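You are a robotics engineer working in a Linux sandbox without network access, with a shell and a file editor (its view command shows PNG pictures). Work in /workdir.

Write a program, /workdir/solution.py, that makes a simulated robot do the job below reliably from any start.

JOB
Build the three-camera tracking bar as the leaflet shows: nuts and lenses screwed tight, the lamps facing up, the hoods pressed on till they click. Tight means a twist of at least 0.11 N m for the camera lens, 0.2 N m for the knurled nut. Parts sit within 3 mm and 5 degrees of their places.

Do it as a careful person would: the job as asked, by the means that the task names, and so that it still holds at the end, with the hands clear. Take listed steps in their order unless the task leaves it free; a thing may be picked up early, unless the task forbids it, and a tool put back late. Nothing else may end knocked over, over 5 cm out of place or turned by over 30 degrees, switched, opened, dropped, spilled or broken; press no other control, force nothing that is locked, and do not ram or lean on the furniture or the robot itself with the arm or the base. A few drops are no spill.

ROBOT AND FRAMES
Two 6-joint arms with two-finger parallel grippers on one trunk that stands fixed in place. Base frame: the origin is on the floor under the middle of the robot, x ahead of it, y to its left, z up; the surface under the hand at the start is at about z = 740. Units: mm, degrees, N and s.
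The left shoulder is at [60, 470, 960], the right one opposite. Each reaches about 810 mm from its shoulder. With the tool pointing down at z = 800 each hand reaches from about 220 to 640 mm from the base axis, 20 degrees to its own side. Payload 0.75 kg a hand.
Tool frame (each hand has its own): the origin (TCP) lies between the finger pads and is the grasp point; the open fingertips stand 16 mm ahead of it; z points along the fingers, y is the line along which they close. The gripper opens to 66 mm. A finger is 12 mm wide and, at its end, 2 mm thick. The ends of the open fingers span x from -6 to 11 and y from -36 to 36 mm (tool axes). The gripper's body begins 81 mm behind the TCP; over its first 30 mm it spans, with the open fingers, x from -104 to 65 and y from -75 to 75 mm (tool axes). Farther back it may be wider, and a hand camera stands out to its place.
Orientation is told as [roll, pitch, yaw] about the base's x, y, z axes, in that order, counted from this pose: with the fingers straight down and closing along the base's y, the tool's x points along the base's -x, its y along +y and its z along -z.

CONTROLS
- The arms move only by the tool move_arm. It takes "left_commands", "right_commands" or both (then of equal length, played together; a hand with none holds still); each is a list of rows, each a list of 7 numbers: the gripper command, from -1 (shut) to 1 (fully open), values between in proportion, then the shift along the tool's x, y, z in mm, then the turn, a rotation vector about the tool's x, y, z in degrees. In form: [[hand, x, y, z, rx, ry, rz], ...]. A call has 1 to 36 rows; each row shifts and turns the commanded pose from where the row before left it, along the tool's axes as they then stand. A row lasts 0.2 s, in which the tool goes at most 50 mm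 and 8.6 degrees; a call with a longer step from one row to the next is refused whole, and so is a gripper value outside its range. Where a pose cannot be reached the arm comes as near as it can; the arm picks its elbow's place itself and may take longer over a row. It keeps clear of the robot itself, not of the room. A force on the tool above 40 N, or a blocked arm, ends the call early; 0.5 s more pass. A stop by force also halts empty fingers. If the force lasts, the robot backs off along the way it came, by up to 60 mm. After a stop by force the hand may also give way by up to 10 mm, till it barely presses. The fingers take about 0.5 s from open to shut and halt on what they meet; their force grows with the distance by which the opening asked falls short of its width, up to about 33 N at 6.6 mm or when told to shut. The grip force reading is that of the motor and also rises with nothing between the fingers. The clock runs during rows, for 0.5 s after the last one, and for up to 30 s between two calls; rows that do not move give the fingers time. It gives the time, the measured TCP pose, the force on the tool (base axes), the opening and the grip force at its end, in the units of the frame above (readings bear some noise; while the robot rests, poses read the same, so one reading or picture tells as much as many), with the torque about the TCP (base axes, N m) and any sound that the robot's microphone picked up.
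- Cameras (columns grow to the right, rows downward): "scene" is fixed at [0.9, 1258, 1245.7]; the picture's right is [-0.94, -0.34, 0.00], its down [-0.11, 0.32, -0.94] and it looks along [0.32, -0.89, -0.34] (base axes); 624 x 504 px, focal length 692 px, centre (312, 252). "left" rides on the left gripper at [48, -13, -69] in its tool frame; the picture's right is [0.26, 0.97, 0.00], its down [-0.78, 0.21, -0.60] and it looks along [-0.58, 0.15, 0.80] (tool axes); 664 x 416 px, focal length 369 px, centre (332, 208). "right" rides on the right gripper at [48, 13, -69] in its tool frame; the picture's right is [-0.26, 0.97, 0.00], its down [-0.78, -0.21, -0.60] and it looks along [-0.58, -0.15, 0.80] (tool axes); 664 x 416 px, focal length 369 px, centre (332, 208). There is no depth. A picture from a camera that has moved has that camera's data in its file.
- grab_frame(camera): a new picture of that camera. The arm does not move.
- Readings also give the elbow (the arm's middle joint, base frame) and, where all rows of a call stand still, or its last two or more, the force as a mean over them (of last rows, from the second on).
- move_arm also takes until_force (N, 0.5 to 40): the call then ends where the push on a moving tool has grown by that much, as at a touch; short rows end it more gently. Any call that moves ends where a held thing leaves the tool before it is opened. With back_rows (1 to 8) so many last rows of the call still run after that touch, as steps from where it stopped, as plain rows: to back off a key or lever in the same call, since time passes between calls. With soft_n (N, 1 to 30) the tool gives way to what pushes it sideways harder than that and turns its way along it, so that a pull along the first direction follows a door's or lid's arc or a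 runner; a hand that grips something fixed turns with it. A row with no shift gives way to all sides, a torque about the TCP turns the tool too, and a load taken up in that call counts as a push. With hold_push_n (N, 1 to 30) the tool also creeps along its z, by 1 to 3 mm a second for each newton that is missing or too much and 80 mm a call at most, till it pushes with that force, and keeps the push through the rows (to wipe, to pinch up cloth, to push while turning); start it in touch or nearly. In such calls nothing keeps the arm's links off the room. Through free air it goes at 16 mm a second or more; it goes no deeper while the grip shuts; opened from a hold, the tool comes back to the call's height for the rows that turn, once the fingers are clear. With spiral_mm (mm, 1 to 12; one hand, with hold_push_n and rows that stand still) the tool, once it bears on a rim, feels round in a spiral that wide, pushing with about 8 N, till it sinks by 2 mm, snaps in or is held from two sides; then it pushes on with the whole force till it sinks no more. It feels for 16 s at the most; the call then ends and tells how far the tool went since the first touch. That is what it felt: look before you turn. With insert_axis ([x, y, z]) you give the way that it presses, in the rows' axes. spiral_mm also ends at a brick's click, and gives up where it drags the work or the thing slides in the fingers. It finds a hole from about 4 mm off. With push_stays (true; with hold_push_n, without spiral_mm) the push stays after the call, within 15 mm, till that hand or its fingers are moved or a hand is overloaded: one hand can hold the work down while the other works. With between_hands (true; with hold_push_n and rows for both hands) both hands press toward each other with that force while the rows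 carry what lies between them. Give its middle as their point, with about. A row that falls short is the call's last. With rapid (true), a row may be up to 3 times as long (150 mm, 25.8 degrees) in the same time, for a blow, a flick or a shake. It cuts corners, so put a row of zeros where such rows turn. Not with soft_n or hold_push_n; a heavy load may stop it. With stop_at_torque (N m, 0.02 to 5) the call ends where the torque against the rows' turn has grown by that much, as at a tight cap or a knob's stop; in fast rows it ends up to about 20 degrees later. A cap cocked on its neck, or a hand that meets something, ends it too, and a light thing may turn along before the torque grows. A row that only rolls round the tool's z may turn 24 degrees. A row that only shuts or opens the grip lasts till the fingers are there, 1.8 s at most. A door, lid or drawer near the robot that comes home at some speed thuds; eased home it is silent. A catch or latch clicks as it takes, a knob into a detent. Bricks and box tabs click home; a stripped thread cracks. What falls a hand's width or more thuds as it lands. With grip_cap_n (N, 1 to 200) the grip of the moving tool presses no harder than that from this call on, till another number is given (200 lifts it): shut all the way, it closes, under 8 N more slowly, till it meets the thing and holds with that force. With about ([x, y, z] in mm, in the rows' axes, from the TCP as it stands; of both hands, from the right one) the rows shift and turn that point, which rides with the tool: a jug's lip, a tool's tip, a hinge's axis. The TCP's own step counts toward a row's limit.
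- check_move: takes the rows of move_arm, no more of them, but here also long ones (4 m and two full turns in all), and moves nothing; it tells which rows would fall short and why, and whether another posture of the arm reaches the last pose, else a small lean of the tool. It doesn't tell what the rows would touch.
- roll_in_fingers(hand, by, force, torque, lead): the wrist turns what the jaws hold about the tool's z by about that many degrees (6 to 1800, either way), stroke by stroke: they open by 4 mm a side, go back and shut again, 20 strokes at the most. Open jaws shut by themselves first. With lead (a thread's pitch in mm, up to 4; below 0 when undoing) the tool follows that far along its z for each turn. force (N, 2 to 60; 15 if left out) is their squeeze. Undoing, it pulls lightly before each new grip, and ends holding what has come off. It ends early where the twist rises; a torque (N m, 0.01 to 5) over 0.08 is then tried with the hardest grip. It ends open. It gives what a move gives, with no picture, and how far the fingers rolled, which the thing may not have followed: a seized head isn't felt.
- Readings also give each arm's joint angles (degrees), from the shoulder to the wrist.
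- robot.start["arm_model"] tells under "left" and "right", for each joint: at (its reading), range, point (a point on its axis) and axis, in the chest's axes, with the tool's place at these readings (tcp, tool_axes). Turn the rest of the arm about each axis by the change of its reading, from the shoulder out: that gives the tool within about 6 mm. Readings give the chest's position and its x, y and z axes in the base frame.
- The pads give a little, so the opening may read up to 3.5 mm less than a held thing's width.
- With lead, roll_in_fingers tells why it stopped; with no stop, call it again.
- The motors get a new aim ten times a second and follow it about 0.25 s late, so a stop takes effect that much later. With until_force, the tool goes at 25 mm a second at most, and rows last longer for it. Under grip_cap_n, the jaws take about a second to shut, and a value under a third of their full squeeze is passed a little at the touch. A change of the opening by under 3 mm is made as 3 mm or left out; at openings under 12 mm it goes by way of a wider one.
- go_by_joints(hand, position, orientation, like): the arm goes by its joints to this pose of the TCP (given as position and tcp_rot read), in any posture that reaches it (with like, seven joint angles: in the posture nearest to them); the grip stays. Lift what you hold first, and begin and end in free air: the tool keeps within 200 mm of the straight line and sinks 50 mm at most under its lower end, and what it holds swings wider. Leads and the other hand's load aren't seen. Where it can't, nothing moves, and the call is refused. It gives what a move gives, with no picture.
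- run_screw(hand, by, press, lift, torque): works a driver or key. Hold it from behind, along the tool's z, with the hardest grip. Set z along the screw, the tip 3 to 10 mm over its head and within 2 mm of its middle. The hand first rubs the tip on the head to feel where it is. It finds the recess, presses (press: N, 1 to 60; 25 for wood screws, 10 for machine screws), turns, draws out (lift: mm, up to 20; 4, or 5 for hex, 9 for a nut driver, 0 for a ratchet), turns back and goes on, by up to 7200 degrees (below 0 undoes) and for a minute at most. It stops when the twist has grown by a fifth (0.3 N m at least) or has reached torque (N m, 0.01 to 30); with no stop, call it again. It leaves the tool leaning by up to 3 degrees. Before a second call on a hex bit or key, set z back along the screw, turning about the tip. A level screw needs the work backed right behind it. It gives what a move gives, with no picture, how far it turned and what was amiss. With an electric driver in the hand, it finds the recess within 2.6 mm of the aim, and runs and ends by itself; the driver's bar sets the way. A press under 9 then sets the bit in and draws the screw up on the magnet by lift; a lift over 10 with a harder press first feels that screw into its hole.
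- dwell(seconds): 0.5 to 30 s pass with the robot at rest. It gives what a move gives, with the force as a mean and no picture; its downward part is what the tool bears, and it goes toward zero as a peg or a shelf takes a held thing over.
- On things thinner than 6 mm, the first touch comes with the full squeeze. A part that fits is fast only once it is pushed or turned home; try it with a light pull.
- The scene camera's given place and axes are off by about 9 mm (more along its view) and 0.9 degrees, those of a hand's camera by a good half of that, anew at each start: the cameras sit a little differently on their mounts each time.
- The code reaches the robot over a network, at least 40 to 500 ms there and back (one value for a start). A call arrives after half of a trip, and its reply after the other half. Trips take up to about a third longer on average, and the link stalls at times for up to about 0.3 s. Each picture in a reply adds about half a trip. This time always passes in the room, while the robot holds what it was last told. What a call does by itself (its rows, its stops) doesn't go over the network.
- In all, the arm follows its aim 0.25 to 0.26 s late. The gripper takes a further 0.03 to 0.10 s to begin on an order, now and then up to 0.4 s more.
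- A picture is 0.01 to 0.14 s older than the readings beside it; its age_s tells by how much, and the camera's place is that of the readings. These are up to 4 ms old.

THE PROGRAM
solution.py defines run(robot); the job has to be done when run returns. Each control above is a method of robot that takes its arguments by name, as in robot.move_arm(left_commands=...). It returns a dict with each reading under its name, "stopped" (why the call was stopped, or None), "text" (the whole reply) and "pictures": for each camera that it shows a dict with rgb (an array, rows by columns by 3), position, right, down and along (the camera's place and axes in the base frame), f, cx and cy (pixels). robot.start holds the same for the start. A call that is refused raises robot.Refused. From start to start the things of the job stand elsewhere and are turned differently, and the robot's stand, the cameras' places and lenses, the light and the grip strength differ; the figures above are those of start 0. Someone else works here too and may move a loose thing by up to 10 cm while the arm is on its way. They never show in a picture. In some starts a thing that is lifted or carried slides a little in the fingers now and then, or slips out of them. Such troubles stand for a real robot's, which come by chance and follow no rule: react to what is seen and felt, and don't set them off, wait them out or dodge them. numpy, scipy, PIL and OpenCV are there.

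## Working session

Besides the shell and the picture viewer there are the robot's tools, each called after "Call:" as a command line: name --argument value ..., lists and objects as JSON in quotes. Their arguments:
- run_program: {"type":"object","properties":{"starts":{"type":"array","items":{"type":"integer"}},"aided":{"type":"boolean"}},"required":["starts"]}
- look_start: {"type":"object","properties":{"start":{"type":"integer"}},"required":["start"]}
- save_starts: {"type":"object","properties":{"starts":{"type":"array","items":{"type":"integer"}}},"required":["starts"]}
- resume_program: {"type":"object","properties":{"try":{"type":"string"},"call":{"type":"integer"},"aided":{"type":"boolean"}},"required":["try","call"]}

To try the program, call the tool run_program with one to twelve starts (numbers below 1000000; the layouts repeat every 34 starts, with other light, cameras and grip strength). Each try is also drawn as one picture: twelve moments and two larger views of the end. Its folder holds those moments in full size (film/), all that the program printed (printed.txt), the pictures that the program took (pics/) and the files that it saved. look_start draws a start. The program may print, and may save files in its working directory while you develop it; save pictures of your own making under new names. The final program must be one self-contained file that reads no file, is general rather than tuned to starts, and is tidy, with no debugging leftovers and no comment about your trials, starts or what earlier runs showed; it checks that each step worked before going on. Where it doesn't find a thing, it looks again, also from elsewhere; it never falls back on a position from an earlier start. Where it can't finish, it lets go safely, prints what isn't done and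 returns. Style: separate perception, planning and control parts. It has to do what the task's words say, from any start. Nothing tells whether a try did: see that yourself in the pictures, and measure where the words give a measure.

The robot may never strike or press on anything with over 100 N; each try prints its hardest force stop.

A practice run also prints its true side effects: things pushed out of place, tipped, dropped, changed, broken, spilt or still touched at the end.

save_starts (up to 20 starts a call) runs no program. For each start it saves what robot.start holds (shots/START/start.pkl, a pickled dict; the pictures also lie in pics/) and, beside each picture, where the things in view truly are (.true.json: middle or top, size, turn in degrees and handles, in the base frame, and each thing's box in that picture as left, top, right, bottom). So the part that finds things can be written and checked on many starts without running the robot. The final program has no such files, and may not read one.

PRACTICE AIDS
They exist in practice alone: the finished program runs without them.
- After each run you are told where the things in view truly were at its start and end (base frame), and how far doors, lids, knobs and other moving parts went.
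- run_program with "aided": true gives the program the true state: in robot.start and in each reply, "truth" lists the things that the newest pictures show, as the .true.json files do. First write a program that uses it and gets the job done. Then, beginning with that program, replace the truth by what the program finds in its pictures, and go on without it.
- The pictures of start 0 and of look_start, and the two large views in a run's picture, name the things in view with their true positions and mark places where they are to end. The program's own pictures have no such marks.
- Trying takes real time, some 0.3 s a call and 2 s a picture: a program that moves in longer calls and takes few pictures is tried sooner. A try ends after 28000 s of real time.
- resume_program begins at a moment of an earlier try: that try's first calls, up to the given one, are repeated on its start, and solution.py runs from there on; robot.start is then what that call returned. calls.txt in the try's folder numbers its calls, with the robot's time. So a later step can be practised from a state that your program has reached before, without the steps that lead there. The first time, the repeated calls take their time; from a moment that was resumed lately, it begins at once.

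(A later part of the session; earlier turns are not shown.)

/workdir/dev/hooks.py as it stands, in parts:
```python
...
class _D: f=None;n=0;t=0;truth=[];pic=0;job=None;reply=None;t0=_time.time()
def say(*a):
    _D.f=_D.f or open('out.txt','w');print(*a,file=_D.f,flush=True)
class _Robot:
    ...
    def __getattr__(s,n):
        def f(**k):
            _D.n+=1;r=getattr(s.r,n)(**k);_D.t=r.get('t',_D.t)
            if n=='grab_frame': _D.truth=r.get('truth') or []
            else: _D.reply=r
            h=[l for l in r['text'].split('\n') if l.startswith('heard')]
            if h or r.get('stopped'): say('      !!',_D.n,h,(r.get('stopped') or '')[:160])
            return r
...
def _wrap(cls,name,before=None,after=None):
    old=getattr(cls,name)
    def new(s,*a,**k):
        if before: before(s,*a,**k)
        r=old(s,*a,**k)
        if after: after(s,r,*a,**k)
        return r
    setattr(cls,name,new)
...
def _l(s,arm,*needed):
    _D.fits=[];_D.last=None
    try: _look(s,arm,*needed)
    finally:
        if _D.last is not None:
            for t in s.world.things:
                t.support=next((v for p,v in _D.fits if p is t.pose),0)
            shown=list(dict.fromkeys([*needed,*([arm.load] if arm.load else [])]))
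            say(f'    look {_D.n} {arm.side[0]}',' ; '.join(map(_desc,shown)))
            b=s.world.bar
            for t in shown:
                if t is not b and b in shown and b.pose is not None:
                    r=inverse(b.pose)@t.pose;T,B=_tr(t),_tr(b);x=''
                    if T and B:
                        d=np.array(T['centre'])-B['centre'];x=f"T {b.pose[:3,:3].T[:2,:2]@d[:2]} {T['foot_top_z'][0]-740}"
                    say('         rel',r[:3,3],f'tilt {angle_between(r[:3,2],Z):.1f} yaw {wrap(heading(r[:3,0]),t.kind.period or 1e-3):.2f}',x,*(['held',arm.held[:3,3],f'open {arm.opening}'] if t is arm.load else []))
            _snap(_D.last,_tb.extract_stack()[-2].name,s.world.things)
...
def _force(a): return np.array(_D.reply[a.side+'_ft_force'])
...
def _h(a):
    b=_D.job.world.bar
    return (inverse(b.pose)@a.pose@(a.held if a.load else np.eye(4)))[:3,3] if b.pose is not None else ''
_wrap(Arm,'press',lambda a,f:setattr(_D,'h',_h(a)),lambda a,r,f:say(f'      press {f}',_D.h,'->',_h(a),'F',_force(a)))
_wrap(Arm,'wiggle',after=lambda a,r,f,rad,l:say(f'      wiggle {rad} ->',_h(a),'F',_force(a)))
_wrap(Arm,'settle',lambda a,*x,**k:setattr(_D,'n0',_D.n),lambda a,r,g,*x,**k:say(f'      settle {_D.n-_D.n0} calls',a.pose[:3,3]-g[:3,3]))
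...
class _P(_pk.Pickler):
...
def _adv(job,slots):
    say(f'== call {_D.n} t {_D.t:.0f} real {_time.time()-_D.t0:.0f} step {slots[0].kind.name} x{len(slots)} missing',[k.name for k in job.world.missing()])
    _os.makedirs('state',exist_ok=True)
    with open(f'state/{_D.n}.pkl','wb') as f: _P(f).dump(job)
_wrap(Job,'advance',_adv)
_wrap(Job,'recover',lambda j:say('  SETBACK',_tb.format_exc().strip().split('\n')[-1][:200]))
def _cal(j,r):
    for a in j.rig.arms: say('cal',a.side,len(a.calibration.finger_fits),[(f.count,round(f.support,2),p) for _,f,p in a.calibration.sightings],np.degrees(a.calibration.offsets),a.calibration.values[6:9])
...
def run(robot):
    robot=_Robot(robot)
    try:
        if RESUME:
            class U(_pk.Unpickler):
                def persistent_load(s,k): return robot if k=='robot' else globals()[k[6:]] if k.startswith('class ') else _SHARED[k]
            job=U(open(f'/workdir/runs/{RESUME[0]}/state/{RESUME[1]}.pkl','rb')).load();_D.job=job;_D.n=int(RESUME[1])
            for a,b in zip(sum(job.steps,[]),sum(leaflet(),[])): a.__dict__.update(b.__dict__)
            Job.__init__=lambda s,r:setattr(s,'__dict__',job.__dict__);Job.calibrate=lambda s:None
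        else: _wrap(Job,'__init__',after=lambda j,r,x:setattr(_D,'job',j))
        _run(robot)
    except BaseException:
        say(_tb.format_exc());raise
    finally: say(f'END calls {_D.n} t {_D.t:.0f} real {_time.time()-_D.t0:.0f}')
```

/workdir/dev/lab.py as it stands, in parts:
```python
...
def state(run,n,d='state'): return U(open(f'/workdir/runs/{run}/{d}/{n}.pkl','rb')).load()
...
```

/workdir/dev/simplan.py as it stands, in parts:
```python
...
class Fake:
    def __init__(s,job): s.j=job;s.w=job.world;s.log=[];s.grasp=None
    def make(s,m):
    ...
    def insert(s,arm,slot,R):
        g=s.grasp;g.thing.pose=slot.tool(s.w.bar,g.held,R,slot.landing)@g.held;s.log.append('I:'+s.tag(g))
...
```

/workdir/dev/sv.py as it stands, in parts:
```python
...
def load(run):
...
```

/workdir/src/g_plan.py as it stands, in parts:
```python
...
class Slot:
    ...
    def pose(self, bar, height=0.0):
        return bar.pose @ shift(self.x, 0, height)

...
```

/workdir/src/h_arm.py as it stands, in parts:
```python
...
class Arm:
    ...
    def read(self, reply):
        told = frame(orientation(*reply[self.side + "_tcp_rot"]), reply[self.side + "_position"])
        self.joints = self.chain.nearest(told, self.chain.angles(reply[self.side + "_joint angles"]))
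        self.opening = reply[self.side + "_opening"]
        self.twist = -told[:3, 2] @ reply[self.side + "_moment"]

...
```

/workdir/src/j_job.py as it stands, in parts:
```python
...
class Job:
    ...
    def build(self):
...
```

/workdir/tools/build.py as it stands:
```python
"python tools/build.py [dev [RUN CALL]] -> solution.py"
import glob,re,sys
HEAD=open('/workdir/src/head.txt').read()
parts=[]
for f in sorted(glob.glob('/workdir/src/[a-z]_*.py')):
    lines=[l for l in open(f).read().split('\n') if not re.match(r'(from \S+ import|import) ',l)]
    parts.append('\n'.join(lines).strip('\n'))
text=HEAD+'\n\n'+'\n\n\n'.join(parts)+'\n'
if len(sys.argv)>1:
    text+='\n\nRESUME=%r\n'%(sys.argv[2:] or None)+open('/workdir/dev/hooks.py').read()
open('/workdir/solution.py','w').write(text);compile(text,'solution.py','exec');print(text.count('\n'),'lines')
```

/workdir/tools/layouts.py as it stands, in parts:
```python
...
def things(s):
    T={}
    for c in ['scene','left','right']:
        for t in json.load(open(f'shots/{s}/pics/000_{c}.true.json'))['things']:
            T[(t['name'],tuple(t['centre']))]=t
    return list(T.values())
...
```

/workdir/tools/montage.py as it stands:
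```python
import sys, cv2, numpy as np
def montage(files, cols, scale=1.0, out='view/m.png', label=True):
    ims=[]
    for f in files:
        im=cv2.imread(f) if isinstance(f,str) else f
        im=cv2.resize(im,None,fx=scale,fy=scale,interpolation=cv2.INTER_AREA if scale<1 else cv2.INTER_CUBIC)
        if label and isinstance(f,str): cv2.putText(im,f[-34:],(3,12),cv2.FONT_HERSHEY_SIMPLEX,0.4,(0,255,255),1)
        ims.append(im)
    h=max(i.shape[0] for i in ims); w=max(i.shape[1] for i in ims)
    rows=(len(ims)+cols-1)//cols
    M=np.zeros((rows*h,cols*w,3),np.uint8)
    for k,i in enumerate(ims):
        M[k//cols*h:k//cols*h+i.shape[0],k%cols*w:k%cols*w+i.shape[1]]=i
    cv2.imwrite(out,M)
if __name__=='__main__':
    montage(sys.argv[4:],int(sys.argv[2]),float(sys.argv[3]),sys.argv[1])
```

```bash
cd /workdir && python - <<'E'
p='dev/hooks.py';s=open(p).read()
s=s.replace("_wrap(Arm,'wiggle',after=lambda a,r,f,rad,l:say(f'      wiggle {rad} ->',_h(a),'F',_force(a)))",
"""_wrap(Arm,'wiggle',after=lambda a,r,g,f,rad,l:say(f'      wiggle {rad} ->',_h(a),'F',_force(a)))
def _sk(a,*x): _D.tr=[_h(a)]
_wrap(Arm,'sink',_sk,lambda a,r,g,st,f:(say(f'      sink {r}',*_D.tr,'F',_force(a)),setattr(_D,'tr',None)))
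_D.tr=None
_wrap(Arm,'ease_to',after=lambda a,*x:_D.tr is not None and _D.tr.append(_h(a)))
_J=open('joints.txt','w')
def _send(a,r,steps,aim,**k):
    st=[f.name for f in _tb.extract_stack() if f.name not in('new','_send','send','play','follow','run','_run','build','<module>','_l')][-3:]
    _J.write(f"{_D.n} {a.side[0]} {'.'.join(st):32s} n{len(steps)} q {np.array2string(np.degrees(a.joints),precision=2)} lead {np.array2string(np.degrees(aim-a.joints),precision=2)} p {a.pose[:3,3]} F {_force(a)} o {a.opening}\\n");_J.flush()
_wrap(Arm,'send',after=_send)""")
s=s.replace("""_wrap(Job,'recover',lambda j:say('  SETBACK',_tb.format_exc().strip().split('\\n')[-1][:200]))""",
"""class _Abort(BaseException): pass
_D.sb=0;_D.row=0
def _rec(j):
    say('  SETBACK',_tb.format_exc().strip().split('\\n')[-1][:200]);_D.sb+=1;_D.row+=1
    if _D.sb>=GUARD[0] or _D.row>=GUARD[1]: raise _Abort
_wrap(Job,'recover',_rec)
_wrap(Job,'record',lambda *a:setattr(_D,'row',0))""")
s=s.replace("""    with open(f'state/{_D.n}.pkl','wb') as f: _P(f).dump(job)
""","""    with open(f'state/{_D.n}.pkl','wb') as f: _P(f).dump(job)
    if _D.n>GUARD[2] or _time.time()-_D.t0>GUARD[3] or _os.path.exists('/workdir/STOP') or slots[0].kind.name==GUARD[4]: raise _Abort
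""")
s=s.replace("""    except BaseException:
""","""    except _Abort: say('ABORT');print('dev abort')
    except BaseException:
""")
s=s.replace("""    _D.fits=[];_D.last=None
""","""    _D.fits=[];_D.last=None;_os.makedirs('looks',exist_ok=True);v,s.planner.views=s.planner.views,[]
    with open(f'looks/{_D.n+1}.pkl','wb') as f: _P(f).dump((_D.job,arm,needed))
    s.planner.views=v
""")
s=s.replace("shown=list(dict.fromkeys([*needed,*([arm.load] if arm.load else [])]))","H=s.holder;shown=list(dict.fromkeys([*needed,*([arm.load] if arm.load else [])]))")
s=s.replace("*(['held',arm.held[:3,3],f'open {arm.opening}'] if t is arm.load else [])","*(['held',H.held[:3,3],f'open {H.opening}'] if H and t is H.load else [])")
s=s.replace("if n=='grab_frame': _D.truth=r.get('truth') or []","if n=='grab_frame': _D.truth=r.get('truth') or [];_os.makedirs('looks',exist_ok=True);_pk.dump((r['pictures'][k['camera']],_D.truth),open(f'looks/s{_D.n}.pkl','wb'))")
open(p,'w').write(s)
p='tools/build.py';s=open(p).read()
s=s.replace("import glob,re,sys","import glob,os,re,sys").replace("""'\\n\\nRESUME=%r\\n'%(sys.argv[2:] or None)""","""'\\n\\nRESUME=%r\\nGUARD=%s\\n'%(sys.argv[2:] or None,os.environ.get('G',"(9,4,2200,4500,'')"))""")
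open(p,'w').write(s)
E
cat >> dev/lab.py <<'E'
def looked(run,n):
    "job, arm, needed, shot, picture of a logged look (state from just before it)"
    job,arm,needed=state(run,n,'looks');s,truth=pickle.load(open(f'/workdir/runs/{run}/looks/s{n}.pkl','rb'))
    class R:
        def grab_frame(_,camera): return {'pictures':{camera:s}}
    job.rig.robot=R();job.truth=truth
    return job,arm,needed,s
E
G="(7,3,2200,3000,'')" python tools/build.py dev && timeout 500 python dev/simplan.py 0 1 2 5 14 16 18 26 30 31 2>&1 | cut -c1-200; python tools/layouts.py 2>/dev/null | head -5; python - <<'E'
import sys;sys.path.insert(0,'tools');sys.path.insert(0,'dev')
from layouts import things
print([(n,*[t['centre'][:2] for t in things(n) if 'chassis' in t['name']][0]) for n in range(34)])
E
```

```text
2291 lines
Traceback (most recent call last):
  File "/workdir/dev/simplan.py", line 39, in <module>
    try: job.build()
         ~~~~~~~~~^^
  File "/workdir/src/j_job.py", line 64, in build
    moves += self.advance(self.open_slots(slots))
             ~~~~~~~~~~~~^^^^^^^^^^^^^^^^^^^^^^^^
  File "/workdir/src/j_job.py", line 82, in advance
    bar, holder = world.bar, skills.holder
                             ^^^^^^^^^^^^^
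AttributeError: 'Fake' object has no attribute 'holder'
0 16 ch [424.0, 107.0, 770.0] -91.0 cv [542.0, 121.0, 758.0] 87.0 0 [388.0, 231.7, 1003.4] [286.7, -25.0, 1051.6] [-0.0, -0.0, 959.9] [692, 369, 369] [(504, 624), (416, 664), (416, 664)] [('lens', 90)]
1 16 ch [430.0, -24.0, 770.0] -91.0 cv [533.0, 4.0, 758.0] 93.0 0 [366.8, 200.0, 998.4] [342.9, -80.6, 1023.2] [-0.1, 0.0, 959.9] [692, 369, 369] [(504, 624), (416, 664), (416, 664)] [('lens', 90)]
2 16 ch [455.0, -57.0, 770.0] -95.0 cv [555.0, -50.0, 758.0] -90.0 0 [333.6, 116.2, 1032.4] [325.7, -137.2, 1035.5] [-0.1, -0.0, 960.0] [692, 369, 369] [(504, 624), (416, 664), (416, 664)] [('lens', 90)]
3 16 ch [459.0, 32.0, 770.0] -91.0 cv [551.0, 30.0, 758.0] -89.0 0 [279.2, 77.2, 1079.9] [325.4, -136.9, 1004.7] [-0.2, 0.0, 959.9] [624, 369, 369] [(504, 624), (416, 664), (416, 664)] [('lens', 90)]
4 16 ch [440.0, -58.0, 770.0] 94.0 cv [570.0, -98.0, 758.0] -93.0 0 [287.9, 25.3, 1074.4] [392.3, -265.4, 1054.1] [0.1, 0.0, 959.9] [692, 369, 369] [(504, 624), (416, 664), (416, 664)] [('lens', 90)]
[(0, 424.0, 107.0), (1, 430.0, -24.0), (2, 455.0, -57.0), (3, 459.0, 32.0), (4, 440.0, -58.0), (5, 480.0, 50.0), (6, 469.0, 35.0), (7, 446.0, 2.0), (8, 454.0, 7.0), (9, 485.0, -125.0), (10, 453.0, -36.0), (11, 425.0, 45.0), (12, 430.0, -50.0), (13, 445.0, 57.0), (14, 556.0, -36.0), (15, 472.0, -40.0), (16, 434.0, -45.0), (17, 448.0, -53.0), (18, 505.0, 40.0), (19, 498.0, 74.0), (20, 449.0, 9.0), (21, 485.0, -5.0), (22, 430.0, -50.0), (23, 514.0, 32.0), (24, 487.0, 126.0), (25, 453.0, 3.0), (26, 512.0, -64.0), (27, 508.0, -30.0), (28, 449.0, -4.0), (29, 424.0, 58.0), (30, 459.0, 24.0), (31, 478.0, 56.0), (32, 469.0, 59.0), (33, 472.0, -67.0)]
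```

```bash
cd /workdir && sed -i 's/s.log=\[\];s.grasp=None/s.log=[];s.grasp=None;s.holder=None/' dev/simplan.py && timeout 500 python dev/simplan.py 0 1 2 5 14 16 18 24 26 30 31 2>&1 | cut -c1-200
```

```text
0 ok 23 2s [] IISIIIIRIRIRISISISIISII
1 ok 22 3s [] SIISIDIIIRIRIRIIIISIII
2 ok 25 4s [] DSIISIDIISIRIRIRISIIISIII
5 ok 27 5s [] SSDIIIDIIIRIRIDDSRISIIISIII
14 ok 27 5s [] SSSRSSDIIIDIIIRIIRISIIISIII
16 ok 24 4s [] SIIISDIIIRIRIRISIISISIII
18 ok 28 5s [] SDSIIIDIIIRISRIDDSRISIIISIII
24 ok 27 5s [] SSRDIIIDIIIISRIRISISIISISII
26 ok 27 4s [] SRDSIISIDIIIRIISRISIIISIISI
30 ok 25 3s [] DSIIIDIIIRISRISRISIIIIISI
31 ok 27 4s [] SSDSIISIDIIIRIRISRISIIISIII
```

Call:
run_program --starts '[0,1,2,7,14,24]' --aided true

```text
start 0: the program ran to its end; ended at 405 s after 211 calls; force stops 0; side effects: tr nut1 is still touched; picture: runs/030_start0/film.png
truly, at the start (base frame, mm): tracker chassis middle [424.0, 107.0, 770.0], turned -91.0 degrees; tracker cover middle [542.0, 121.0, 758.0], turned 87.0 degrees; tracker camera middle [404.0, 374.0, 758.0], turned -39.0 degrees; lamp ring middle [590.0, -131.0, 745.0], turned 26.0 degrees; tracker camera middle [615.0, 406.0, 758.0], turned -26.0 degrees; lamp ring middle [282.0, -210.0, 745.0], turned 139.0 degrees; tracker camera middle [643.0, 161.0, 758.0], turned 141.0 degrees; lamp ring middle [421.0, -179.0, 745.0], turned -154.0 degrees; camera lens middle [515.0, 410.0, 754.0], turned -10.0 degrees; lens hood middle [327.0, -50.0, 758.0], turned 59.0 degrees; camera lens middle [327.0, 534.0, 754.0], turned 178.0 degrees; lens hood middle [522.0, -312.0, 758.0], turned 26.0 degrees; camera lens middle [324.0, 156.0, 754.0], turned -124.0 degrees; lens hood middle [385.0, -335.0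, 758.0], turned -90.0 degrees; knurled nut middle [299.0, 31.0, 748.0], turned 46.0 degrees; knurled nut middle [341.0, 329.0, 748.0], turned -160.0 degrees
truly, at the end (base frame, mm): tracker chassis middle [423.0, 108.0, 770.0], turned -91.0 degrees; tracker cover middle [423.0, 109.0, 769.0], turned 89.0 degrees; tracker camera middle [422.0, -53.0, 769.0], turned -91.0 degrees; lamp ring middle [590.0, -131.0, 745.0], turned 26.0 degrees; tracker camera middle [425.0, 268.0, 769.0], turned -91.0 degrees; lamp ring middle [282.0, -210.0, 745.0], turned 139.0 degrees; tracker camera middle [423.0, 108.0, 769.0], turned 179.0 degrees; lamp ring middle [421.0, -179.0, 745.0], turned -154.0 degrees; camera lens middle [515.0, 410.0, 754.0], turned -10.0 degrees; lens hood middle [327.0, -50.0, 758.0], turned 59.0 degrees; camera lens middle [327.0, 534.0, 754.0], turned 178.0 degrees; lens hood middle [522.0, -312.0, 758.0], turned 26.0 degrees; camera lens middle [324.0, 156.0, 754.0], turned -124.0 degrees; lens hood middle [385.0, -335.0, 758.0], turned -90.0 degrees; knurled nut middle [299.0, 31.0, 748.0], turned 46.0 degrees; knurled nut middle [425.0, 31.0, 815.0], turned -132.0 degrees
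Trying anew: the chassis is not seen where it should be.
Trying anew: the chassis is not seen where it should be.
Trying anew: the chassis is not seen where it should be.
dev abort

start 1: the program ran to its end; ended at 1090 s after 633 calls; force stops 0; side effects: none; picture: runs/030_start1/film.png
truly, at the start (base frame, mm): tracker chassis middle [430.0, -24.0, 770.0], turned -91.0 degrees; tracker cover middle [533.0, 4.0, 758.0], turned 93.0 degrees; tracker camera middle [294.0, 303.0, 758.0], turned 65.0 degrees; lamp ring middle [340.0, -247.0, 745.0], turned -158.0 degrees; tracker camera middle [685.0, 316.0, 758.0], turned 69.0 degrees; lamp ring middle [290.0, -92.0, 745.0], turned 21.0 degrees; tracker camera middle [514.0, 350.0, 758.0], turned 76.0 degrees; lamp ring middle [329.0, -458.0, 745.0], turned 159.0 degrees; camera lens middle [348.0, 163.0, 754.0], turned -177.0 degrees; lens hood middle [621.0, -133.0, 758.0], turned 94.0 degrees; camera lens middle [397.0, 375.0, 754.0], turned -71.0 degrees; lens hood middle [603.0, -469.0, 758.0], turned -46.0 degrees; camera lens middle [402.0, 238.0, 754.0], turned -166.0 degrees; lens hood middle [370.0, -343.0, 758.0], turned -180.0 degrees; knurled nut middle [327.0, 28.0, 748.0], turned 32.0 degrees; knurled nut middle [604.0, 140.0, 748.0], turned -89.0 degrees
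truly, at the end (base frame, mm): tracker chassis middle [359.0, -44.0, 770.0], turned -86.0 degrees; tracker cover middle [504.0, 40.0, 758.0], turned 91.0 degrees; tracker camera middle [371.0, -203.0, 769.0], turned 4.0 degrees; lamp ring middle [319.0, -252.0, 745.0], turned -162.0 degrees; tracker camera middle [348.0, 116.0, 769.0], turned 94.0 degrees; tracker camera middle [359.0, -44.0, 769.0], turned 94.0 degrees; lamp ring middle [329.0, -458.0, 745.0], turned 159.0 degrees; camera lens middle [294.0, 146.0, 754.0], turned -86.0 degrees; lens hood middle [621.0, -133.0, 758.0], turned 94.0 degrees; camera lens middle [397.0, 375.0, 754.0], turned -71.0 degrees; lens hood middle [603.0, -469.0, 758.0], turned -46.0 degrees; camera lens middle [402.0, 238.0, 754.0], turned -166.0 degrees; lens hood middle [370.0, -343.0, 758.0], turned -180.0 degrees; knurled nut middle [307.0, 24.0, 748.0], turned 17.0 degrees; tracker leaflet middle [794.0, -45.0, 873.0], turned -91.0 degrees
Trying anew: stopped in row 8 (left hand): the arm was blocked; the commanded pose is now the measured one.
Trying anew: the chassis is not seen where it should be.
Giving up: too many tries.
dev abort

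start 2: the program ran to its end; ended at 792 s after 434 calls; force stops 0; side effects: tr nut0 is still touched; picture: runs/030_start2/film.png
truly, at the start (base frame, mm): tracker chassis middle [455.0, -57.0, 770.0], turned -95.0 degrees; tracker cover middle [555.0, -50.0, 758.0], turned -90.0 degrees; tracker camera middle [283.0, 220.0, 758.0], turned 180.0 degrees; lamp ring middle [320.0, -294.0, 745.0], turned -156.0 degrees; tracker camera middle [675.0, 205.0, 758.0], turned -179.0 degrees; lamp ring middle [314.0, -165.0, 745.0], turned -58.0 degrees; tracker camera middle [462.0, 283.0, 758.0], turned 131.0 degrees; lamp ring middle [495.0, -541.0, 745.0], turned 177.0 degrees; camera lens middle [346.0, 429.0, 754.0], turned -119.0 degrees; lens hood middle [378.0, -428.0, 758.0], turned -35.0 degrees; camera lens middle [465.0, 208.0, 754.0], turned 37.0 degrees; lens hood middle [404.0, -314.0, 758.0], turned -93.0 degrees; camera lens middle [535.0, 225.0, 754.0], turned 106.0 degrees; lens hood middle [509.0, -342.0, 758.0], turned -46.0 degrees; knurled nut middle [311.0, 89.0, 748.0], turned 1.0 degrees; knurled nut middle [631.0, 133.0, 748.0], turned -100.0 degrees
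truly, at the end (base frame, mm): tracker chassis middle [423.0, -52.0, 770.0], turned -91.0 degrees; tracker cover middle [422.0, -52.0, 769.0], turned -91.0 degrees; tracker camera middle [420.0, -212.0, 769.0], turned 179.0 degrees; lamp ring middle [320.0, -294.0, 745.0], turned -156.0 degrees; tracker camera middle [426.0, 108.0, 769.0], turned 179.0 degrees; lamp ring middle [314.0, -165.0, 745.0], turned -58.0 degrees; tracker camera middle [423.0, -52.0, 769.0], turned 89.0 degrees; lamp ring middle [495.0, -541.0, 745.0], turned 177.0 degrees; camera lens middle [346.0, 429.0, 754.0], turned -119.0 degrees; lens hood middle [378.0, -428.0, 758.0], turned -35.0 degrees; camera lens middle [465.0, 208.0, 754.0], turned 37.0 degrees; lens hood middle [404.0, -314.0, 758.0], turned -93.0 degrees; camera lens middle [535.0, 225.0, 754.0], turned 106.0 degrees; lens hood middle [509.0, -342.0, 758.0], turned -46.0 degrees; knurled nut middle [425.0, -130.0, 823.0], turned -180.0 degrees; knurled nut middle [631.0, 133.0, 748.0], turned -100.0 degrees
Trying anew: the cover is not seen where it should be.
Trying anew: the nut does not rest in its place.
Trying anew: the chassis is not seen where it should be.
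Trying anew: the chassis is not seen where it should be.
dev abort

start 7: the program ran to its end; ended at 516 s after 258 calls; force stops 0; side effects: tr nut0 is still touched; picture: runs/030_start7/film.png
truly, at the start (base frame, mm): tracker chassis middle [446.0, 2.0, 770.0], turned -89.0 degrees; tracker cover middle [580.0, -20.0, 758.0], turned -80.0 degrees; tracker camera middle [432.0, 291.0, 758.0], turned -6.0 degrees; lamp ring middle [375.0, -279.0, 745.0], turned 67.0 degrees; tracker camera middle [493.0, 358.0, 758.0], turned 99.0 degrees; lamp ring middle [362.0, 16.0, 745.0], turned 179.0 degrees; tracker camera middle [351.0, 168.0, 758.0], turned -111.0 degrees; lamp ring middle [332.0, -397.0, 745.0], turned 57.0 degrees; camera lens middle [564.0, 411.0, 754.0], turned 148.0 degrees; lens hood middle [527.0, -347.0, 758.0], turned 97.0 degrees; camera lens middle [535.0, 266.0, 754.0], turned 143.0 degrees; lens hood middle [620.0, -296.0, 758.0], turned 141.0 degrees; camera lens middle [346.0, 318.0, 754.0], turned -21.0 degrees; lens hood middle [323.0, -483.0, 758.0], turned -109.0 degrees; knurled nut middle [295.0, -12.0, 748.0], turned 74.0 degrees; knurled nut middle [361.0, -195.0, 748.0], turned 151.0 degrees
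truly, at the end (base frame, mm): tracker chassis middle [429.0, -26.0, 770.0], turned -91.0 degrees; tracker cover middle [429.0, -27.0, 769.0], turned -91.0 degrees; tracker camera middle [429.0, -26.0, 769.0], turned 90.0 degrees; lamp ring middle [375.0, -279.0, 745.0], turned 67.0 degrees; tracker camera middle [431.0, 133.0, 769.0], turned 89.0 degrees; lamp ring middle [362.0, 16.0, 745.0], turned 179.0 degrees; tracker camera middle [428.0, -186.0, 769.0], turned 179.0 degrees; lamp ring middle [332.0, -397.0, 745.0], turned 57.0 degrees; camera lens middle [564.0, 411.0, 754.0], turned 148.0 degrees; lens hood middle [527.0, -347.0, 758.0], turned 97.0 degrees; camera lens middle [535.0, 266.0, 754.0], turned 143.0 degrees; lens hood middle [620.0, -296.0, 758.0], turned 141.0 degrees; camera lens middle [346.0, 318.0, 754.0], turned -21.0 degrees; lens hood middle [323.0, -483.0, 758.0], turned -109.0 degrees; knurled nut middle [432.0, 52.0, 820.0], turned 133.0 degrees; knurled nut middle [361.0, -195.0, 748.0], turned 151.0 degrees
Trying anew: the camera is not seen where it should be.
Trying anew: the chassis is not seen where it should be.
Trying anew: the chassis is not seen where it should be.
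Trying anew: the chassis is not seen where it should be.
dev abort

start 14: the program ran to its end; ended at 1352 s after 639 calls; force stops 0; side effects: none; picture: runs/030_start14/film.png
truly, at the start (base frame, mm): tracker chassis middle [556.0, -36.0, 770.0], turned -88.0 degrees; tracker cover middle [678.0, -98.0, 758.0], turned -90.0 degrees; tracker camera middle [399.0, -64.0, 758.0], turned 125.0 degrees; lamp ring middle [417.0, -515.0, 745.0], turned -50.0 degrees; tracker camera middle [478.0, -16.0, 758.0], turned -168.0 degrees; lamp ring middle [557.0, -311.0, 745.0], turned -99.0 degrees; tracker camera middle [462.0, 206.0, 758.0], turned 107.0 degrees; lamp ring middle [457.0, -246.0, 745.0], turned -14.0 degrees; camera lens middle [735.0, 409.0, 754.0], turned -158.0 degrees; lens hood middle [400.0, -393.0, 758.0], turned 89.0 degrees; camera lens middle [386.0, 174.0, 754.0], turned -167.0 degrees; lens hood middle [526.0, -421.0, 758.0], turned 110.0 degrees; camera lens middle [488.0, 316.0, 754.0], turned -106.0 degrees; lens hood middle [431.0, -151.0, 758.0], turned -99.0 degrees; knurled nut middle [439.0, 84.0, 748.0], turned -38.0 degrees; knurled nut middle [371.0, 112.0, 748.0], turned 108.0 degrees
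truly, at the end (base frame, mm): tracker chassis middle [433.0, 32.0, 770.0], turned -90.0 degrees; tracker cover middle [432.0, 33.0, 769.0], turned -90.0 degrees; tracker camera middle [432.0, -128.0, 769.0], turned 90.0 degrees; tracker camera middle [433.0, 32.0, 769.0], turned -90.0 degrees; lamp ring middle [557.0, -311.0, 745.0], turned -99.0 degrees; tracker camera middle [433.0, 192.0, 769.0], turned 180.0 degrees; camera lens middle [735.0, 409.0, 754.0], turned -158.0 degrees; camera lens middle [420.0, 402.0, 757.0], turned 116.0 degrees; lens hood middle [526.0, -421.0, 758.0], turned 110.0 degrees; camera lens middle [488.0, 316.0, 754.0], turned -106.0 degrees; lens hood middle [616.0, -462.0, 758.0], turned -146.0 degrees; knurled nut middle [432.0, -48.0, 799.0], turned -91.0 degrees; knurled nut middle [498.0, 398.0, 748.0], turned 147.0 degrees; tracker leaflet middle [858.0, -135.0, 873.0], turned -99.0 degrees
Trying anew: the camera is not seen where it should be.
Trying anew: the cover is not seen where it should be.
Trying anew: the cover is not seen where it should be.
Trying anew: the nut does not go in.
Trying anew: the chassis is not seen where it should be.
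Trying anew: the nut does not rest in its place.
dev abort

start 24: the program ran to its end; ended at 1830 s after 1001 calls; force stops 0; side effects: none; picture: runs/030_start24/film.png
truly, at the start (base frame, mm): tracker chassis middle [487.0, 126.0, 770.0], turned -90.0 degrees; tracker cover middle [638.0, 109.0, 758.0], turned -83.0 degrees; tracker camera middle [564.0, 476.0, 758.0], turned 108.0 degrees; lamp ring middle [400.0, -40.0, 745.0], turned 71.0 degrees; tracker camera middle [352.0, 89.0, 758.0], turned -76.0 degrees; lamp ring middle [578.0, -234.0, 745.0], turned -99.0 degrees; tracker camera middle [427.0, 370.0, 758.0], turned -178.0 degrees; lamp ring middle [500.0, -132.0, 745.0], turned -44.0 degrees; camera lens middle [654.0, 474.0, 754.0], turned -158.0 degrees; lens hood middle [547.0, -373.0, 758.0], turned 52.0 degrees; camera lens middle [621.0, 385.0, 754.0], turned 39.0 degrees; lens hood middle [342.0, -407.0, 758.0], turned 147.0 degrees; camera lens middle [377.0, 208.0, 754.0], turned 67.0 degrees; lens hood middle [380.0, -263.0, 758.0], turned -47.0 degrees; knurled nut middle [425.0, -126.0, 748.0], turned 100.0 degrees; knurled nut middle [344.0, 340.0, 748.0], turned -152.0 degrees
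truly, at the end (base frame, mm): tracker chassis middle [459.0, 136.0, 770.0], turned -84.0 degrees; tracker cover middle [638.0, 109.0, 758.0], turned -83.0 degrees; tracker camera middle [564.0, 476.0, 758.0], turned 108.0 degrees; lamp ring middle [458.0, -323.0, 745.0], turned 36.0 degrees; tracker camera middle [352.0, 89.0, 758.0], turned -76.0 degrees; tracker camera middle [467.0, 420.0, 758.0], turned -179.0 degrees; camera lens middle [654.0, 474.0, 754.0], turned -158.0 degrees; lens hood middle [547.0, -373.0, 758.0], turned 52.0 degrees; camera lens middle [621.0, 385.0, 754.0], turned 39.0 degrees; lens hood middle [342.0, -407.0, 758.0], turned 147.0 degrees; camera lens middle [377.0, 426.0, 757.0], turned 123.0 degrees; lens hood middle [380.0, -263.0, 758.0], turned -47.0 degrees; knurled nut middle [425.0, -126.0, 748.0], turned 100.0 degrees; knurled nut middle [344.0, 340.0, 748.0], turned -152.0 degrees
Trying anew: the lens lies otherwise than planned for.
Giving up: too many tries.
Not fitted: camera, camera, camera, cover, nut, nut, lens, lens, lens, lamp ring, lamp ring, lamp ring, hood, hood, hood.
```

```bash
cd /workdir; grep -n "MOVE\|SETBACK\|!!\|FASTEN" runs/030_start1/out.txt | cut -c1-190 | head -24; echo; grep -n "MOVE\|SETBACK\|!!\|FASTEN" runs/030_start24/out.txt | cut -c1-190 | head -16; sed -n '/step cover/,$p' runs/030_start0/out.txt | cut -c1-250 | head -50
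```

```text
30:  MOVE left camera [292.1 302.  757.5] lean 0 twist 0 yaw -24 -> down [290.  -20.  758.5] yaw -60
38:  MOVE right chassis [430.8 -22.5 746.8] lean 0 twist 0.0 yaw -1 -> drag [427.  -40.  746.8] yaw -0
44:  MOVE right camera [289.7 -17.8 759.1] lean 0 twist 0 yaw 30 -> ('slot', -160.0) [ 424.9 -186.7  770. ] yaw -1
62:  MOVE left camera [514.2 350.  758.7] lean 20 twist 0 yaw -14 -> ('slot', 0.0) [427.8 -26.6 770.5] yaw -1
85:  MOVE left camera [682.8 318.6 758.2] lean 30 twist 0 yaw -20 -> down [590.  340.  758.5] yaw -20
93:  MOVE left camera [591.3 339.2 757.9] lean 0 twist 0 yaw -21 -> ('slot', 160.0) [429.7 133.6 768.4] yaw -1
111:  MOVE left cover [533.4   3.5 755.4] lean 0 twist 0.0 yaw 3 -> drag [517.4  40.  755.4] yaw -0
117:  MOVE left cover [516.6  35.1 757.8] lean 0 twist 0.0 yaw 0 -> drag [517.4  40.  757.8] yaw -0
123:  MOVE left cover [516.   35.6 757.5] lean 20 twist 0 yaw -90 -> ('slot', 0) [427.4 -27.3 768.6] yaw -91
130:      !! 188 [] stopped in row 8 (left hand): the arm was blocked; the commanded pose is now the measured one
131:  SETBACK <run_path>.Setback: stopped in row 8 (left hand): the arm was blocked; the commanded pose is now the measured one
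137:  MOVE left cover [516.9  35.  756.7] lean 0 twist 0.0 yaw 0 -> drag [501.   40.  756.7] yaw -0
143:  MOVE left cover [504.5  38.4 757.8] lean 20 twist 0 yaw -89 -> ('slot', 0) [411.1 -24.3 768.4] yaw -87
152:  SETBACK <run_path>.Setback: the chassis is not seen where it should be
165:  MOVE right chassis [356.9 -44.8 747.3] lean 0 twist 0.0 yaw 4 -> drag [377.  -40.  747.3] yaw 0
171:  MOVE right chassis [359.2 -41.5 748.3] lean 0 twist 0.0 yaw 4 -> drag [377.  -40.  748.3] yaw 0
177:  MOVE right chassis [358.9 -41.5 748.2] lean 0 twist 0.0 yaw 4 -> drag [377.  -40.  748.2] yaw 0
183:  MOVE right chassis [358.7 -42.  748. ] lean 0 twist 0.0 yaw 4 -> drag [377. -40. 748.] yaw 0
189:  MOVE right chassis [359.  -42.4 748. ] lean 0 twist 0.0 yaw 4 -> drag [377. -40. 748.] yaw 0
195:  MOVE right chassis [359.1 -42.4 747.9] lean 0 twist 0.0 yaw 4 -> drag [377.  -40.  747.9] yaw 0
201:  MOVE right chassis [359.2 -42.3 747.8] lean 0 twist 0.0 yaw 4 -> drag [377.  -40.  747.8] yaw 0
207:  MOVE right chassis [359.  -42.5 747.9] lean 0 twist 0.0 yaw 4 -> drag [377.  -40.  747.9] yaw 0
213:  MOVE right chassis [359.  -42.3 747.9] lean 0 twist 0.0 yaw 4 -> drag [377.  -40.  747.9] yaw 0
219:  MOVE right chassis [358.8 -42.3 748.2] lean 0 twist 0.0 yaw 4 -> drag [377.  -40.  748.2] yaw 0

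30:  MOVE left camera [423.5 371.5 757.3] lean 0 twist 0 yaw -1 -> down [469.2 420.  758.5] yaw 0
38:  MOVE right lamp ring [392.3 -39.6 744.8] lean 0 twist 0 yaw 56 -> down [ 454.2 -320.   744.8] yaw 20
46:  MOVE left lens [371.4 206.2 754.2] lean -20 twist 0 yaw -113 -> down [379.2 420.  760.7] yaw -60
48:  SETBACK <run_path>.Setback: the lens lies otherwise than planned for
50:  MOVE left lens [375.9 206.4 757. ] lean -30 twist 0 yaw 67 -> down [379.2 420.  759.5] yaw -60
58:  MOVE left chassis [485.3 126.9 749.9] lean 0 twist 0.0 yaw -0 -> drag [437.  120.  749.9] yaw -0
64:  MOVE left chassis [458.2 127.2 748.1] lean 0 twist 0.0 yaw 5 -> drag [437.  120.  748.1] yaw -0
70:  MOVE left chassis [458.4 127.3 747.8] lean 0 twist 0.0 yaw 5 -> drag [437.  120.  747.8] yaw -0
76:  MOVE left chassis [457.1 127.1 748. ] lean 0 twist 0.0 yaw 5 -> drag [437. 120. 748.] yaw -0
82:  MOVE left chassis [457.2 127.4 747.4] lean 0 twist 0.0 yaw 5 -> drag [437.  120.  747.4] yaw -0
88:  MOVE left chassis [456.9 127.4 747.9] lean 0 twist 0.0 yaw 5 -> drag [437.  120.  747.9] yaw -0
94:  MOVE left chassis [456.1 127.8 747.9] lean 0 twist 0.0 yaw 5 -> drag [437.  120.  747.9] yaw -0
100:  MOVE left chassis [455.4 128.4 748.2] lean 0 twist 0.0 yaw 6 -> drag [437.  120.  748.2] yaw -0
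106:  MOVE left chassis [455.3 128.8 747.9] lean 0 twist 0.0 yaw 6 -> drag [437.  120.  747.9] yaw -0
112:  MOVE left chassis [455.3 128.7 748.1] lean 0 twist 0.0 yaw 6 -> drag [437.  120.  748.1] yaw -0
118:  MOVE left chassis [455.1 128.7 747.9] lean 0 twist 0.0 yaw 6 -> drag [437.  120.  747.9] yaw -0
== call 129 t 241 real 277 step cover x1 missing []
  MOVE left cover [543.1 121.  754.8] lean 20 twist 0 yaw -93 -> ('slot', 0) [423.8 107.6 767.9] yaw -91
    look 131 l cover s0.94 [544.  122.9 755.9] y87.0 t0.2 |T [542.0, 121.0, 758.0] y87.0 t0
      settle 2 calls [-0.5 -0.4  1.9]
    taken open 57.6 off [-1.1 -0.6 -1.7] F [10.7 -5.   0.6]
    look 137 r chassis s0.96 [424.8 107.8 747.7] y89.3 t0.1 |T [423.0, 108.0, 770.0] y-91.0 t0
    look 139 r chassis s0.92 [424.9 108.  747.4] y89.2 t0.1 |T [423.0, 108.0, 770.0] y-91.0 t0 ; cover s0.84 [422.6 107.5 818.2] y89.0 t1.0 |T [421.0, 107.0, 820.0] y89.0 t1
         rel [-0.3  2.7 61.8] tilt 0.9 yaw -0.17 T [-1.  2.] 60.0 held [10.1  0.7 30.8] open 57.6
      settle 3 calls [-0.3  0.1  1.4]
    look 143 r chassis s1.00 [424.4 108.1 748.8] y89.1 t0.1 |T [423.0, 108.0, 770.0] y-91.0 t0 ; cover s0.80 [424.3 108.  794.8] y89.2 t0.1 |T [423.0, 108.0, 797.0] y89.0 t0
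         rel [-0.1  0.1 37. ] tilt 0.0 yaw 0.05 T [0. 0.] 39.0 held [10.   0.3 30.8] open 57.6
      sink True [-0.1  0.1 37. ] [ 0.1  1.2 33.8] [ 0.1  1.5 29.9] [-0.3 -0.6 27.9] [ 0.3 -0.3 24.4] F [-1.5  0.8 -1.3]
      sink True [ 0.3 -0.3 24.4] [ 0.9  0.6 14.5] [ 0.8  0.5 12. ] F [-4.2  2.4  2. ]
      press 4 [ 0.8  0.5 12. ] -> [0.5 0.2 9.5] F [ 1.  -1.1  0.7]
    look 151 r chassis s0.92 [424.8 107.6 747.5] y89.2 t0.1 |T [423.0, 108.0, 770.0] y-91.0 t0 ; cover s0.93 [424.  108.7 767.2] y88.8 t0.8 |T [423.0, 109.0, 770.0] y89.0 t0
         rel [ 1.   1.  10.6] tilt 0.8 yaw -0.38 T [1. 0.] 11.0 held [10.1 -0.1 30.9] open 57.6
    look 155 r chassis s0.91 [424.8 107.5 747.6] y89.2 t0.1 |T [423.0, 108.0, 770.0] y-91.0 t0 ; cover s0.93 [424.1 108.5 766.7] y89.1 t0.2 |T [423.0, 109.0, 769.0] y89.0 t0
         rel [ 1.   0.7 10.1] tilt 0.2 yaw -0.12 T [1. 0.] 11.0
== call 155 t 286 real 336 step cover x1 missing []
== call 155 t 286 real 336 step nut x2 missing []
  MOVE left nut [341.2 328.3 748.1] lean 0 twist 0 yaw -29 -> ('slot', -80.0) [423.5  27.5 799.1] yaw -0
    look 158 l nut s0.83 [341.3 329.3 749. ] y0.7 t0.1 |T [341.0, 329.0, 748.0] y-160.0 t0
      settle 0 calls [-0.5  1.1  0.3]
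    taken open 25.5 off [1.1 0.9 0.1] F [ 1.2 -1.7  6.7]
    look 162 l chassis s0.69 [423.2 109.  746.9] y89.2 t0.4 |T [423.0, 108.0, 770.0] y-91.0 t0 ; nut s0.98 [418.8  31.4 816.9] y29.3 t1.5 |T [420.0, 31.0, 816.0] y-132.0 t1
         rel [-77.6   3.1  69.5] tilt 1.8 yaw 0.00 T [-77.   2.] 67.0 held [ 2.5 -0.2 21. ] open 25.5
      settle 3 calls [ 0.6 -0.8  1.2]
    - gone chassis lost
    look 166 l chassis lost ; nut s0.97 [422.3  28.5 815.7] y29.7 t0.6 |T [423.0, 28.0, 815.0] y-132.0 t1
  SETBACK <run_path>.Setback: the chassis is not seen where it should be
== call 167 t 314 real 367 step nut x2 missing ['chassis']
    look 170 r 
== call 170 t 322 real 377 step nut x2 missing ['chassis']
    + new chassis s0.69 [424.3 108.9 747.1] y89.1 t0.2 |T [423.0, 108.0, 770.0] y-91.0 t0
    look 172 r 
== call 172 t 326 real 381 step nut x2 missing []
    look 175 l nut s0.72 [336.3 329.2 770.9] y-0.5 t1.0 |T [336.0, 329.0, 771.0] y-162.0 t1
      press 3 [219.5  88.5   0.4] -> [219.5  88.4   0.3] F [ 5.1 -1.2  9.5]
    look 181 l nut s0.88 [339.  329.9 748.6] y0.7 t0.0 |T [339.0, 329.0, 748.0] y-161.0 t0
== call 181 t 344 real 401 step nut x2 missing []
  MOVE left nut [339.  329.9 748.6] lean 0 twist 0 yaw -29 -> ('slot', -80.0) [423.4  28.7 798.1] yaw 0
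    look 183 l nut s0.83 [338.6 330.1 749.3] y0.7 t0.0 |T [339.0, 329.0, 748.0] y-161.0 t0
      settle 0 calls [ 0.5 -0.4  0.4]
    taken open 25.5 off [-0.2 -0.1  0.1] F [-1.6 -0.1  4.2]
    look 187 l chassis s0.66 [423.1 108.8 747. ] y89.1 t0.3 |T [423.0, 108.0, 770.0] y-91.0 t0 ; nut s0.98 [419.2  28.7 818.8] y29.4 t1.2 |T [420.0, 29.0, 817.0] y-132.0 t1
         rel [-80.3   2.5  71.1] tilt 1.5 yaw 0.00 T [-79.    1.7] 69.0 held [ 3.6 -0.2 21.2] open 25.5
      settle 3 calls [ 0.3  0.2 -1.2]
    - gone chassis lost
    look 191 l chassis lost ; nut s0.96 [421.7  29.6 814. ] y30.3 t0.2 |T [422.0, 29.0, 813.0] y-131.0 t1
  SETBACK <run_path>.Setback: the chassis is not seen where it should be
```

```bash
cd /workdir && python tools/montage.py view/m.png 2 1.0 runs/030_start0/d0162.jpg runs/030_start0/d0172.jpg runs/030_start1/d0184.jpg $(ls runs/030_start1/d01[89]*.jpg | sed -n 2,4p) 2>&1 | tail -1; ls runs/030_start1/d01[78]*.jpg runs/030_start1/d019*; sed -n 123,152p runs/030_start1/out.txt | cut -c1-250; sed -n '/^18[2-9] /p' runs/030_start1/joints.txt | cut -c1-220
```

```text
runs/030_start1/d0175.jpg
runs/030_start1/d0177.jpg
runs/030_start1/d0183.jpg
runs/030_start1/d0185.jpg
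runs/030_start1/d0192.jpg
runs/030_start1/d0198.jpg
  MOVE left cover [516.   35.6 757.5] lean 20 twist 0 yaw -90 -> ('slot', 0) [427.4 -27.3 768.6] yaw -91
    look 177 l cover s0.99 [518.3  38.6 756.9] y90.0 t0.1 |T [516.0, 36.0, 758.0] y90.0 t0
      settle 2 calls [-0.7  0.3  2.1]
    taken open 57.8 off [-0.8 -0.9 -2.3] F [-3.4  4.1  3.7]
    look 183 r chassis s0.95 [427.3 -27.3 747.3] y88.8 t0.0 |T [428.0, -27.0, 770.0] y-91.0 t0
    look 185 r chassis s0.89 [419.1 -26.3 747.6] y91.1 t0.2 |T [419.0, -26.0, 771.0] y-89.0 t1 ; cover s0.92 [450.9 -10.2 811.3] y91.3 t1.0 |T [451.0, -10.0, 814.0] y91.0 t1
         rel [ 15.7 -32.5  54.6] tilt 0.9 yaw 0.25 T [ 15.4 -32.3] 53.0 held [ 9.   0.1 33.2] open 57.8
      !! 188 [] stopped in row 8 (left hand): the arm was blocked; the commanded pose is now the measured one
  SETBACK <run_path>.Setback: stopped in row 8 (left hand): the arm was blocked; the commanded pose is now the measured one
== call 189 t 339 real 398 step cover x1 missing []
    look 192 l cover s0.95 [514.8  41.1 779.8] y90.3 t1.0 |T [513.0, 39.0, 781.0] y90.0 t1
      press 3 [  53.9 -106.8   -0.1] -> [  53.4 -107.    -0.1] F [-5.6  5.4  9.3]
    look 198 l cover s0.99 [516.9  35.  756.7] y90.3 t0.1 |T [514.0, 33.0, 758.0] y90.0 t0
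== call 198 t 355 real 416 step cover x1 missing []
  MOVE left cover [516.9  35.  756.7] lean 0 twist 0.0 yaw 0 -> drag [501.   40.  756.7] yaw -0
    look 200 l cover s0.98 [514.5  32.2 757.6] y90.5 t0.1 |T [514.0, 33.0, 758.0] y90.0 t0
      settle 1 calls [-0.6  0.3 -0.8]
    taken open 28.9 off [0.8 0.3 1.1] F [-7.7  6.2  0.9]
    look 208 l cover s0.98 [504.5  38.4 757.8] y90.7 t0.3 |T [505.0, 39.0, 758.0] y91.0 t0
== call 208 t 375 real 435 step cover x1 missing []
  MOVE left cover [504.5  38.4 757.8] lean 20 twist 0 yaw -89 -> ('slot', 0) [411.1 -24.3 768.4] yaw -87
    look 210 l cover s0.99 [507.2  41.  756.7] y90.6 t0.1 |T [505.0, 39.0, 758.0] y91.0 t0
      settle 1 calls [-0.  -0.5 -1. ]
    taken open 57.8 off [-0.5 -0.   1.2] F [0.  1.  1.8]
    look 215 r chassis s0.97 [407.9 -26.7 747.1] y92.8 t0.0 |T [408.0, -27.0, 770.0] y-87.0 t0
    look 217 r chassis s0.93 [399.7 -26.2 747.1] y94.8 t0.1 |T [400.0, -26.0, 770.0] y-85.0 t0 ; cover s0.84 [430.9  -8.5 811.2] y94.9 t1.0 |T [431.0, -9.0, 814.0] y95.0 t1
         rel [ 15.3 -32.6  55.1] tilt 1.2 yaw 0.10 T [ 14.4 -32.3] 52.0 held [ 9.5 -0.6 29.2] open 57.8
      settle 5 calls [-7.8 -9.5  9.5]
    look 223 r chassis lost ; cover s0.76 [391.6 -35.9 803.3] y94.0 t0.6 |T [391.0, -36.0, 806.0] y94.0 t0
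  SETBACK <run_path>.Setback: the chassis is not seen where it should be
182 r make.insert.go                   n16 q [ 46.21   8.25 112.98  -6.19  39.34   9.84] lead [ 0.45  0.75 -1.05  1.65  0.11 -1.09] p [ 365.1 -174.5  905.3] F [-3.5 -4.5  0. ] o 49.0
184 l make.insert.go                   n12 q [ 46.66  53.98  49.5   13.86  63.7  -47.18] lead [ 2.66 -1.79 -0.    1.47  1.13 -0.05] p [450.7  -8.3 829.2] F [ 19.3 -11.6  -7.5] o 57.8
186 l insert.align.settle              n10 q [ 47.93  52.18  54.52  13.74  59.07 -45.07] lead [ 1.79 -0.02  0.83  0.89 -0.44 -0.72] p [439.3 -12.8 822.4] F [19.4 -6.8 -3.6] o 57.8
187 l insert.align.settle              n8 q [ 47.95  51.59  55.85  13.87  57.52 -45.36] lead [ 1.97  1.55  0.25  0.74  0.41 -0.32] p [439.4 -13.  822.2] F [9.7 8.5 4. ] o 57.8
188 l insert.align.settle              n8 q [ 47.89  51.53  56.14  14.04  56.98 -45.65] lead [ 2.03  1.52  0.16  0.59  0.78 -0.08] p [440.1 -13.2 821.7] F [ 5.2 -5.8  0.8] o 57.8
189 l recover.recover.relax            n2 q [ 47.89  51.5   56.18  14.05  56.97 -45.66] lead [ 0.01  0.03 -0.03 -0.    0.    0.01] p [440.1 -13.1 821.8] F [ 0.7 -0.5 -1.3] o 57.8
```

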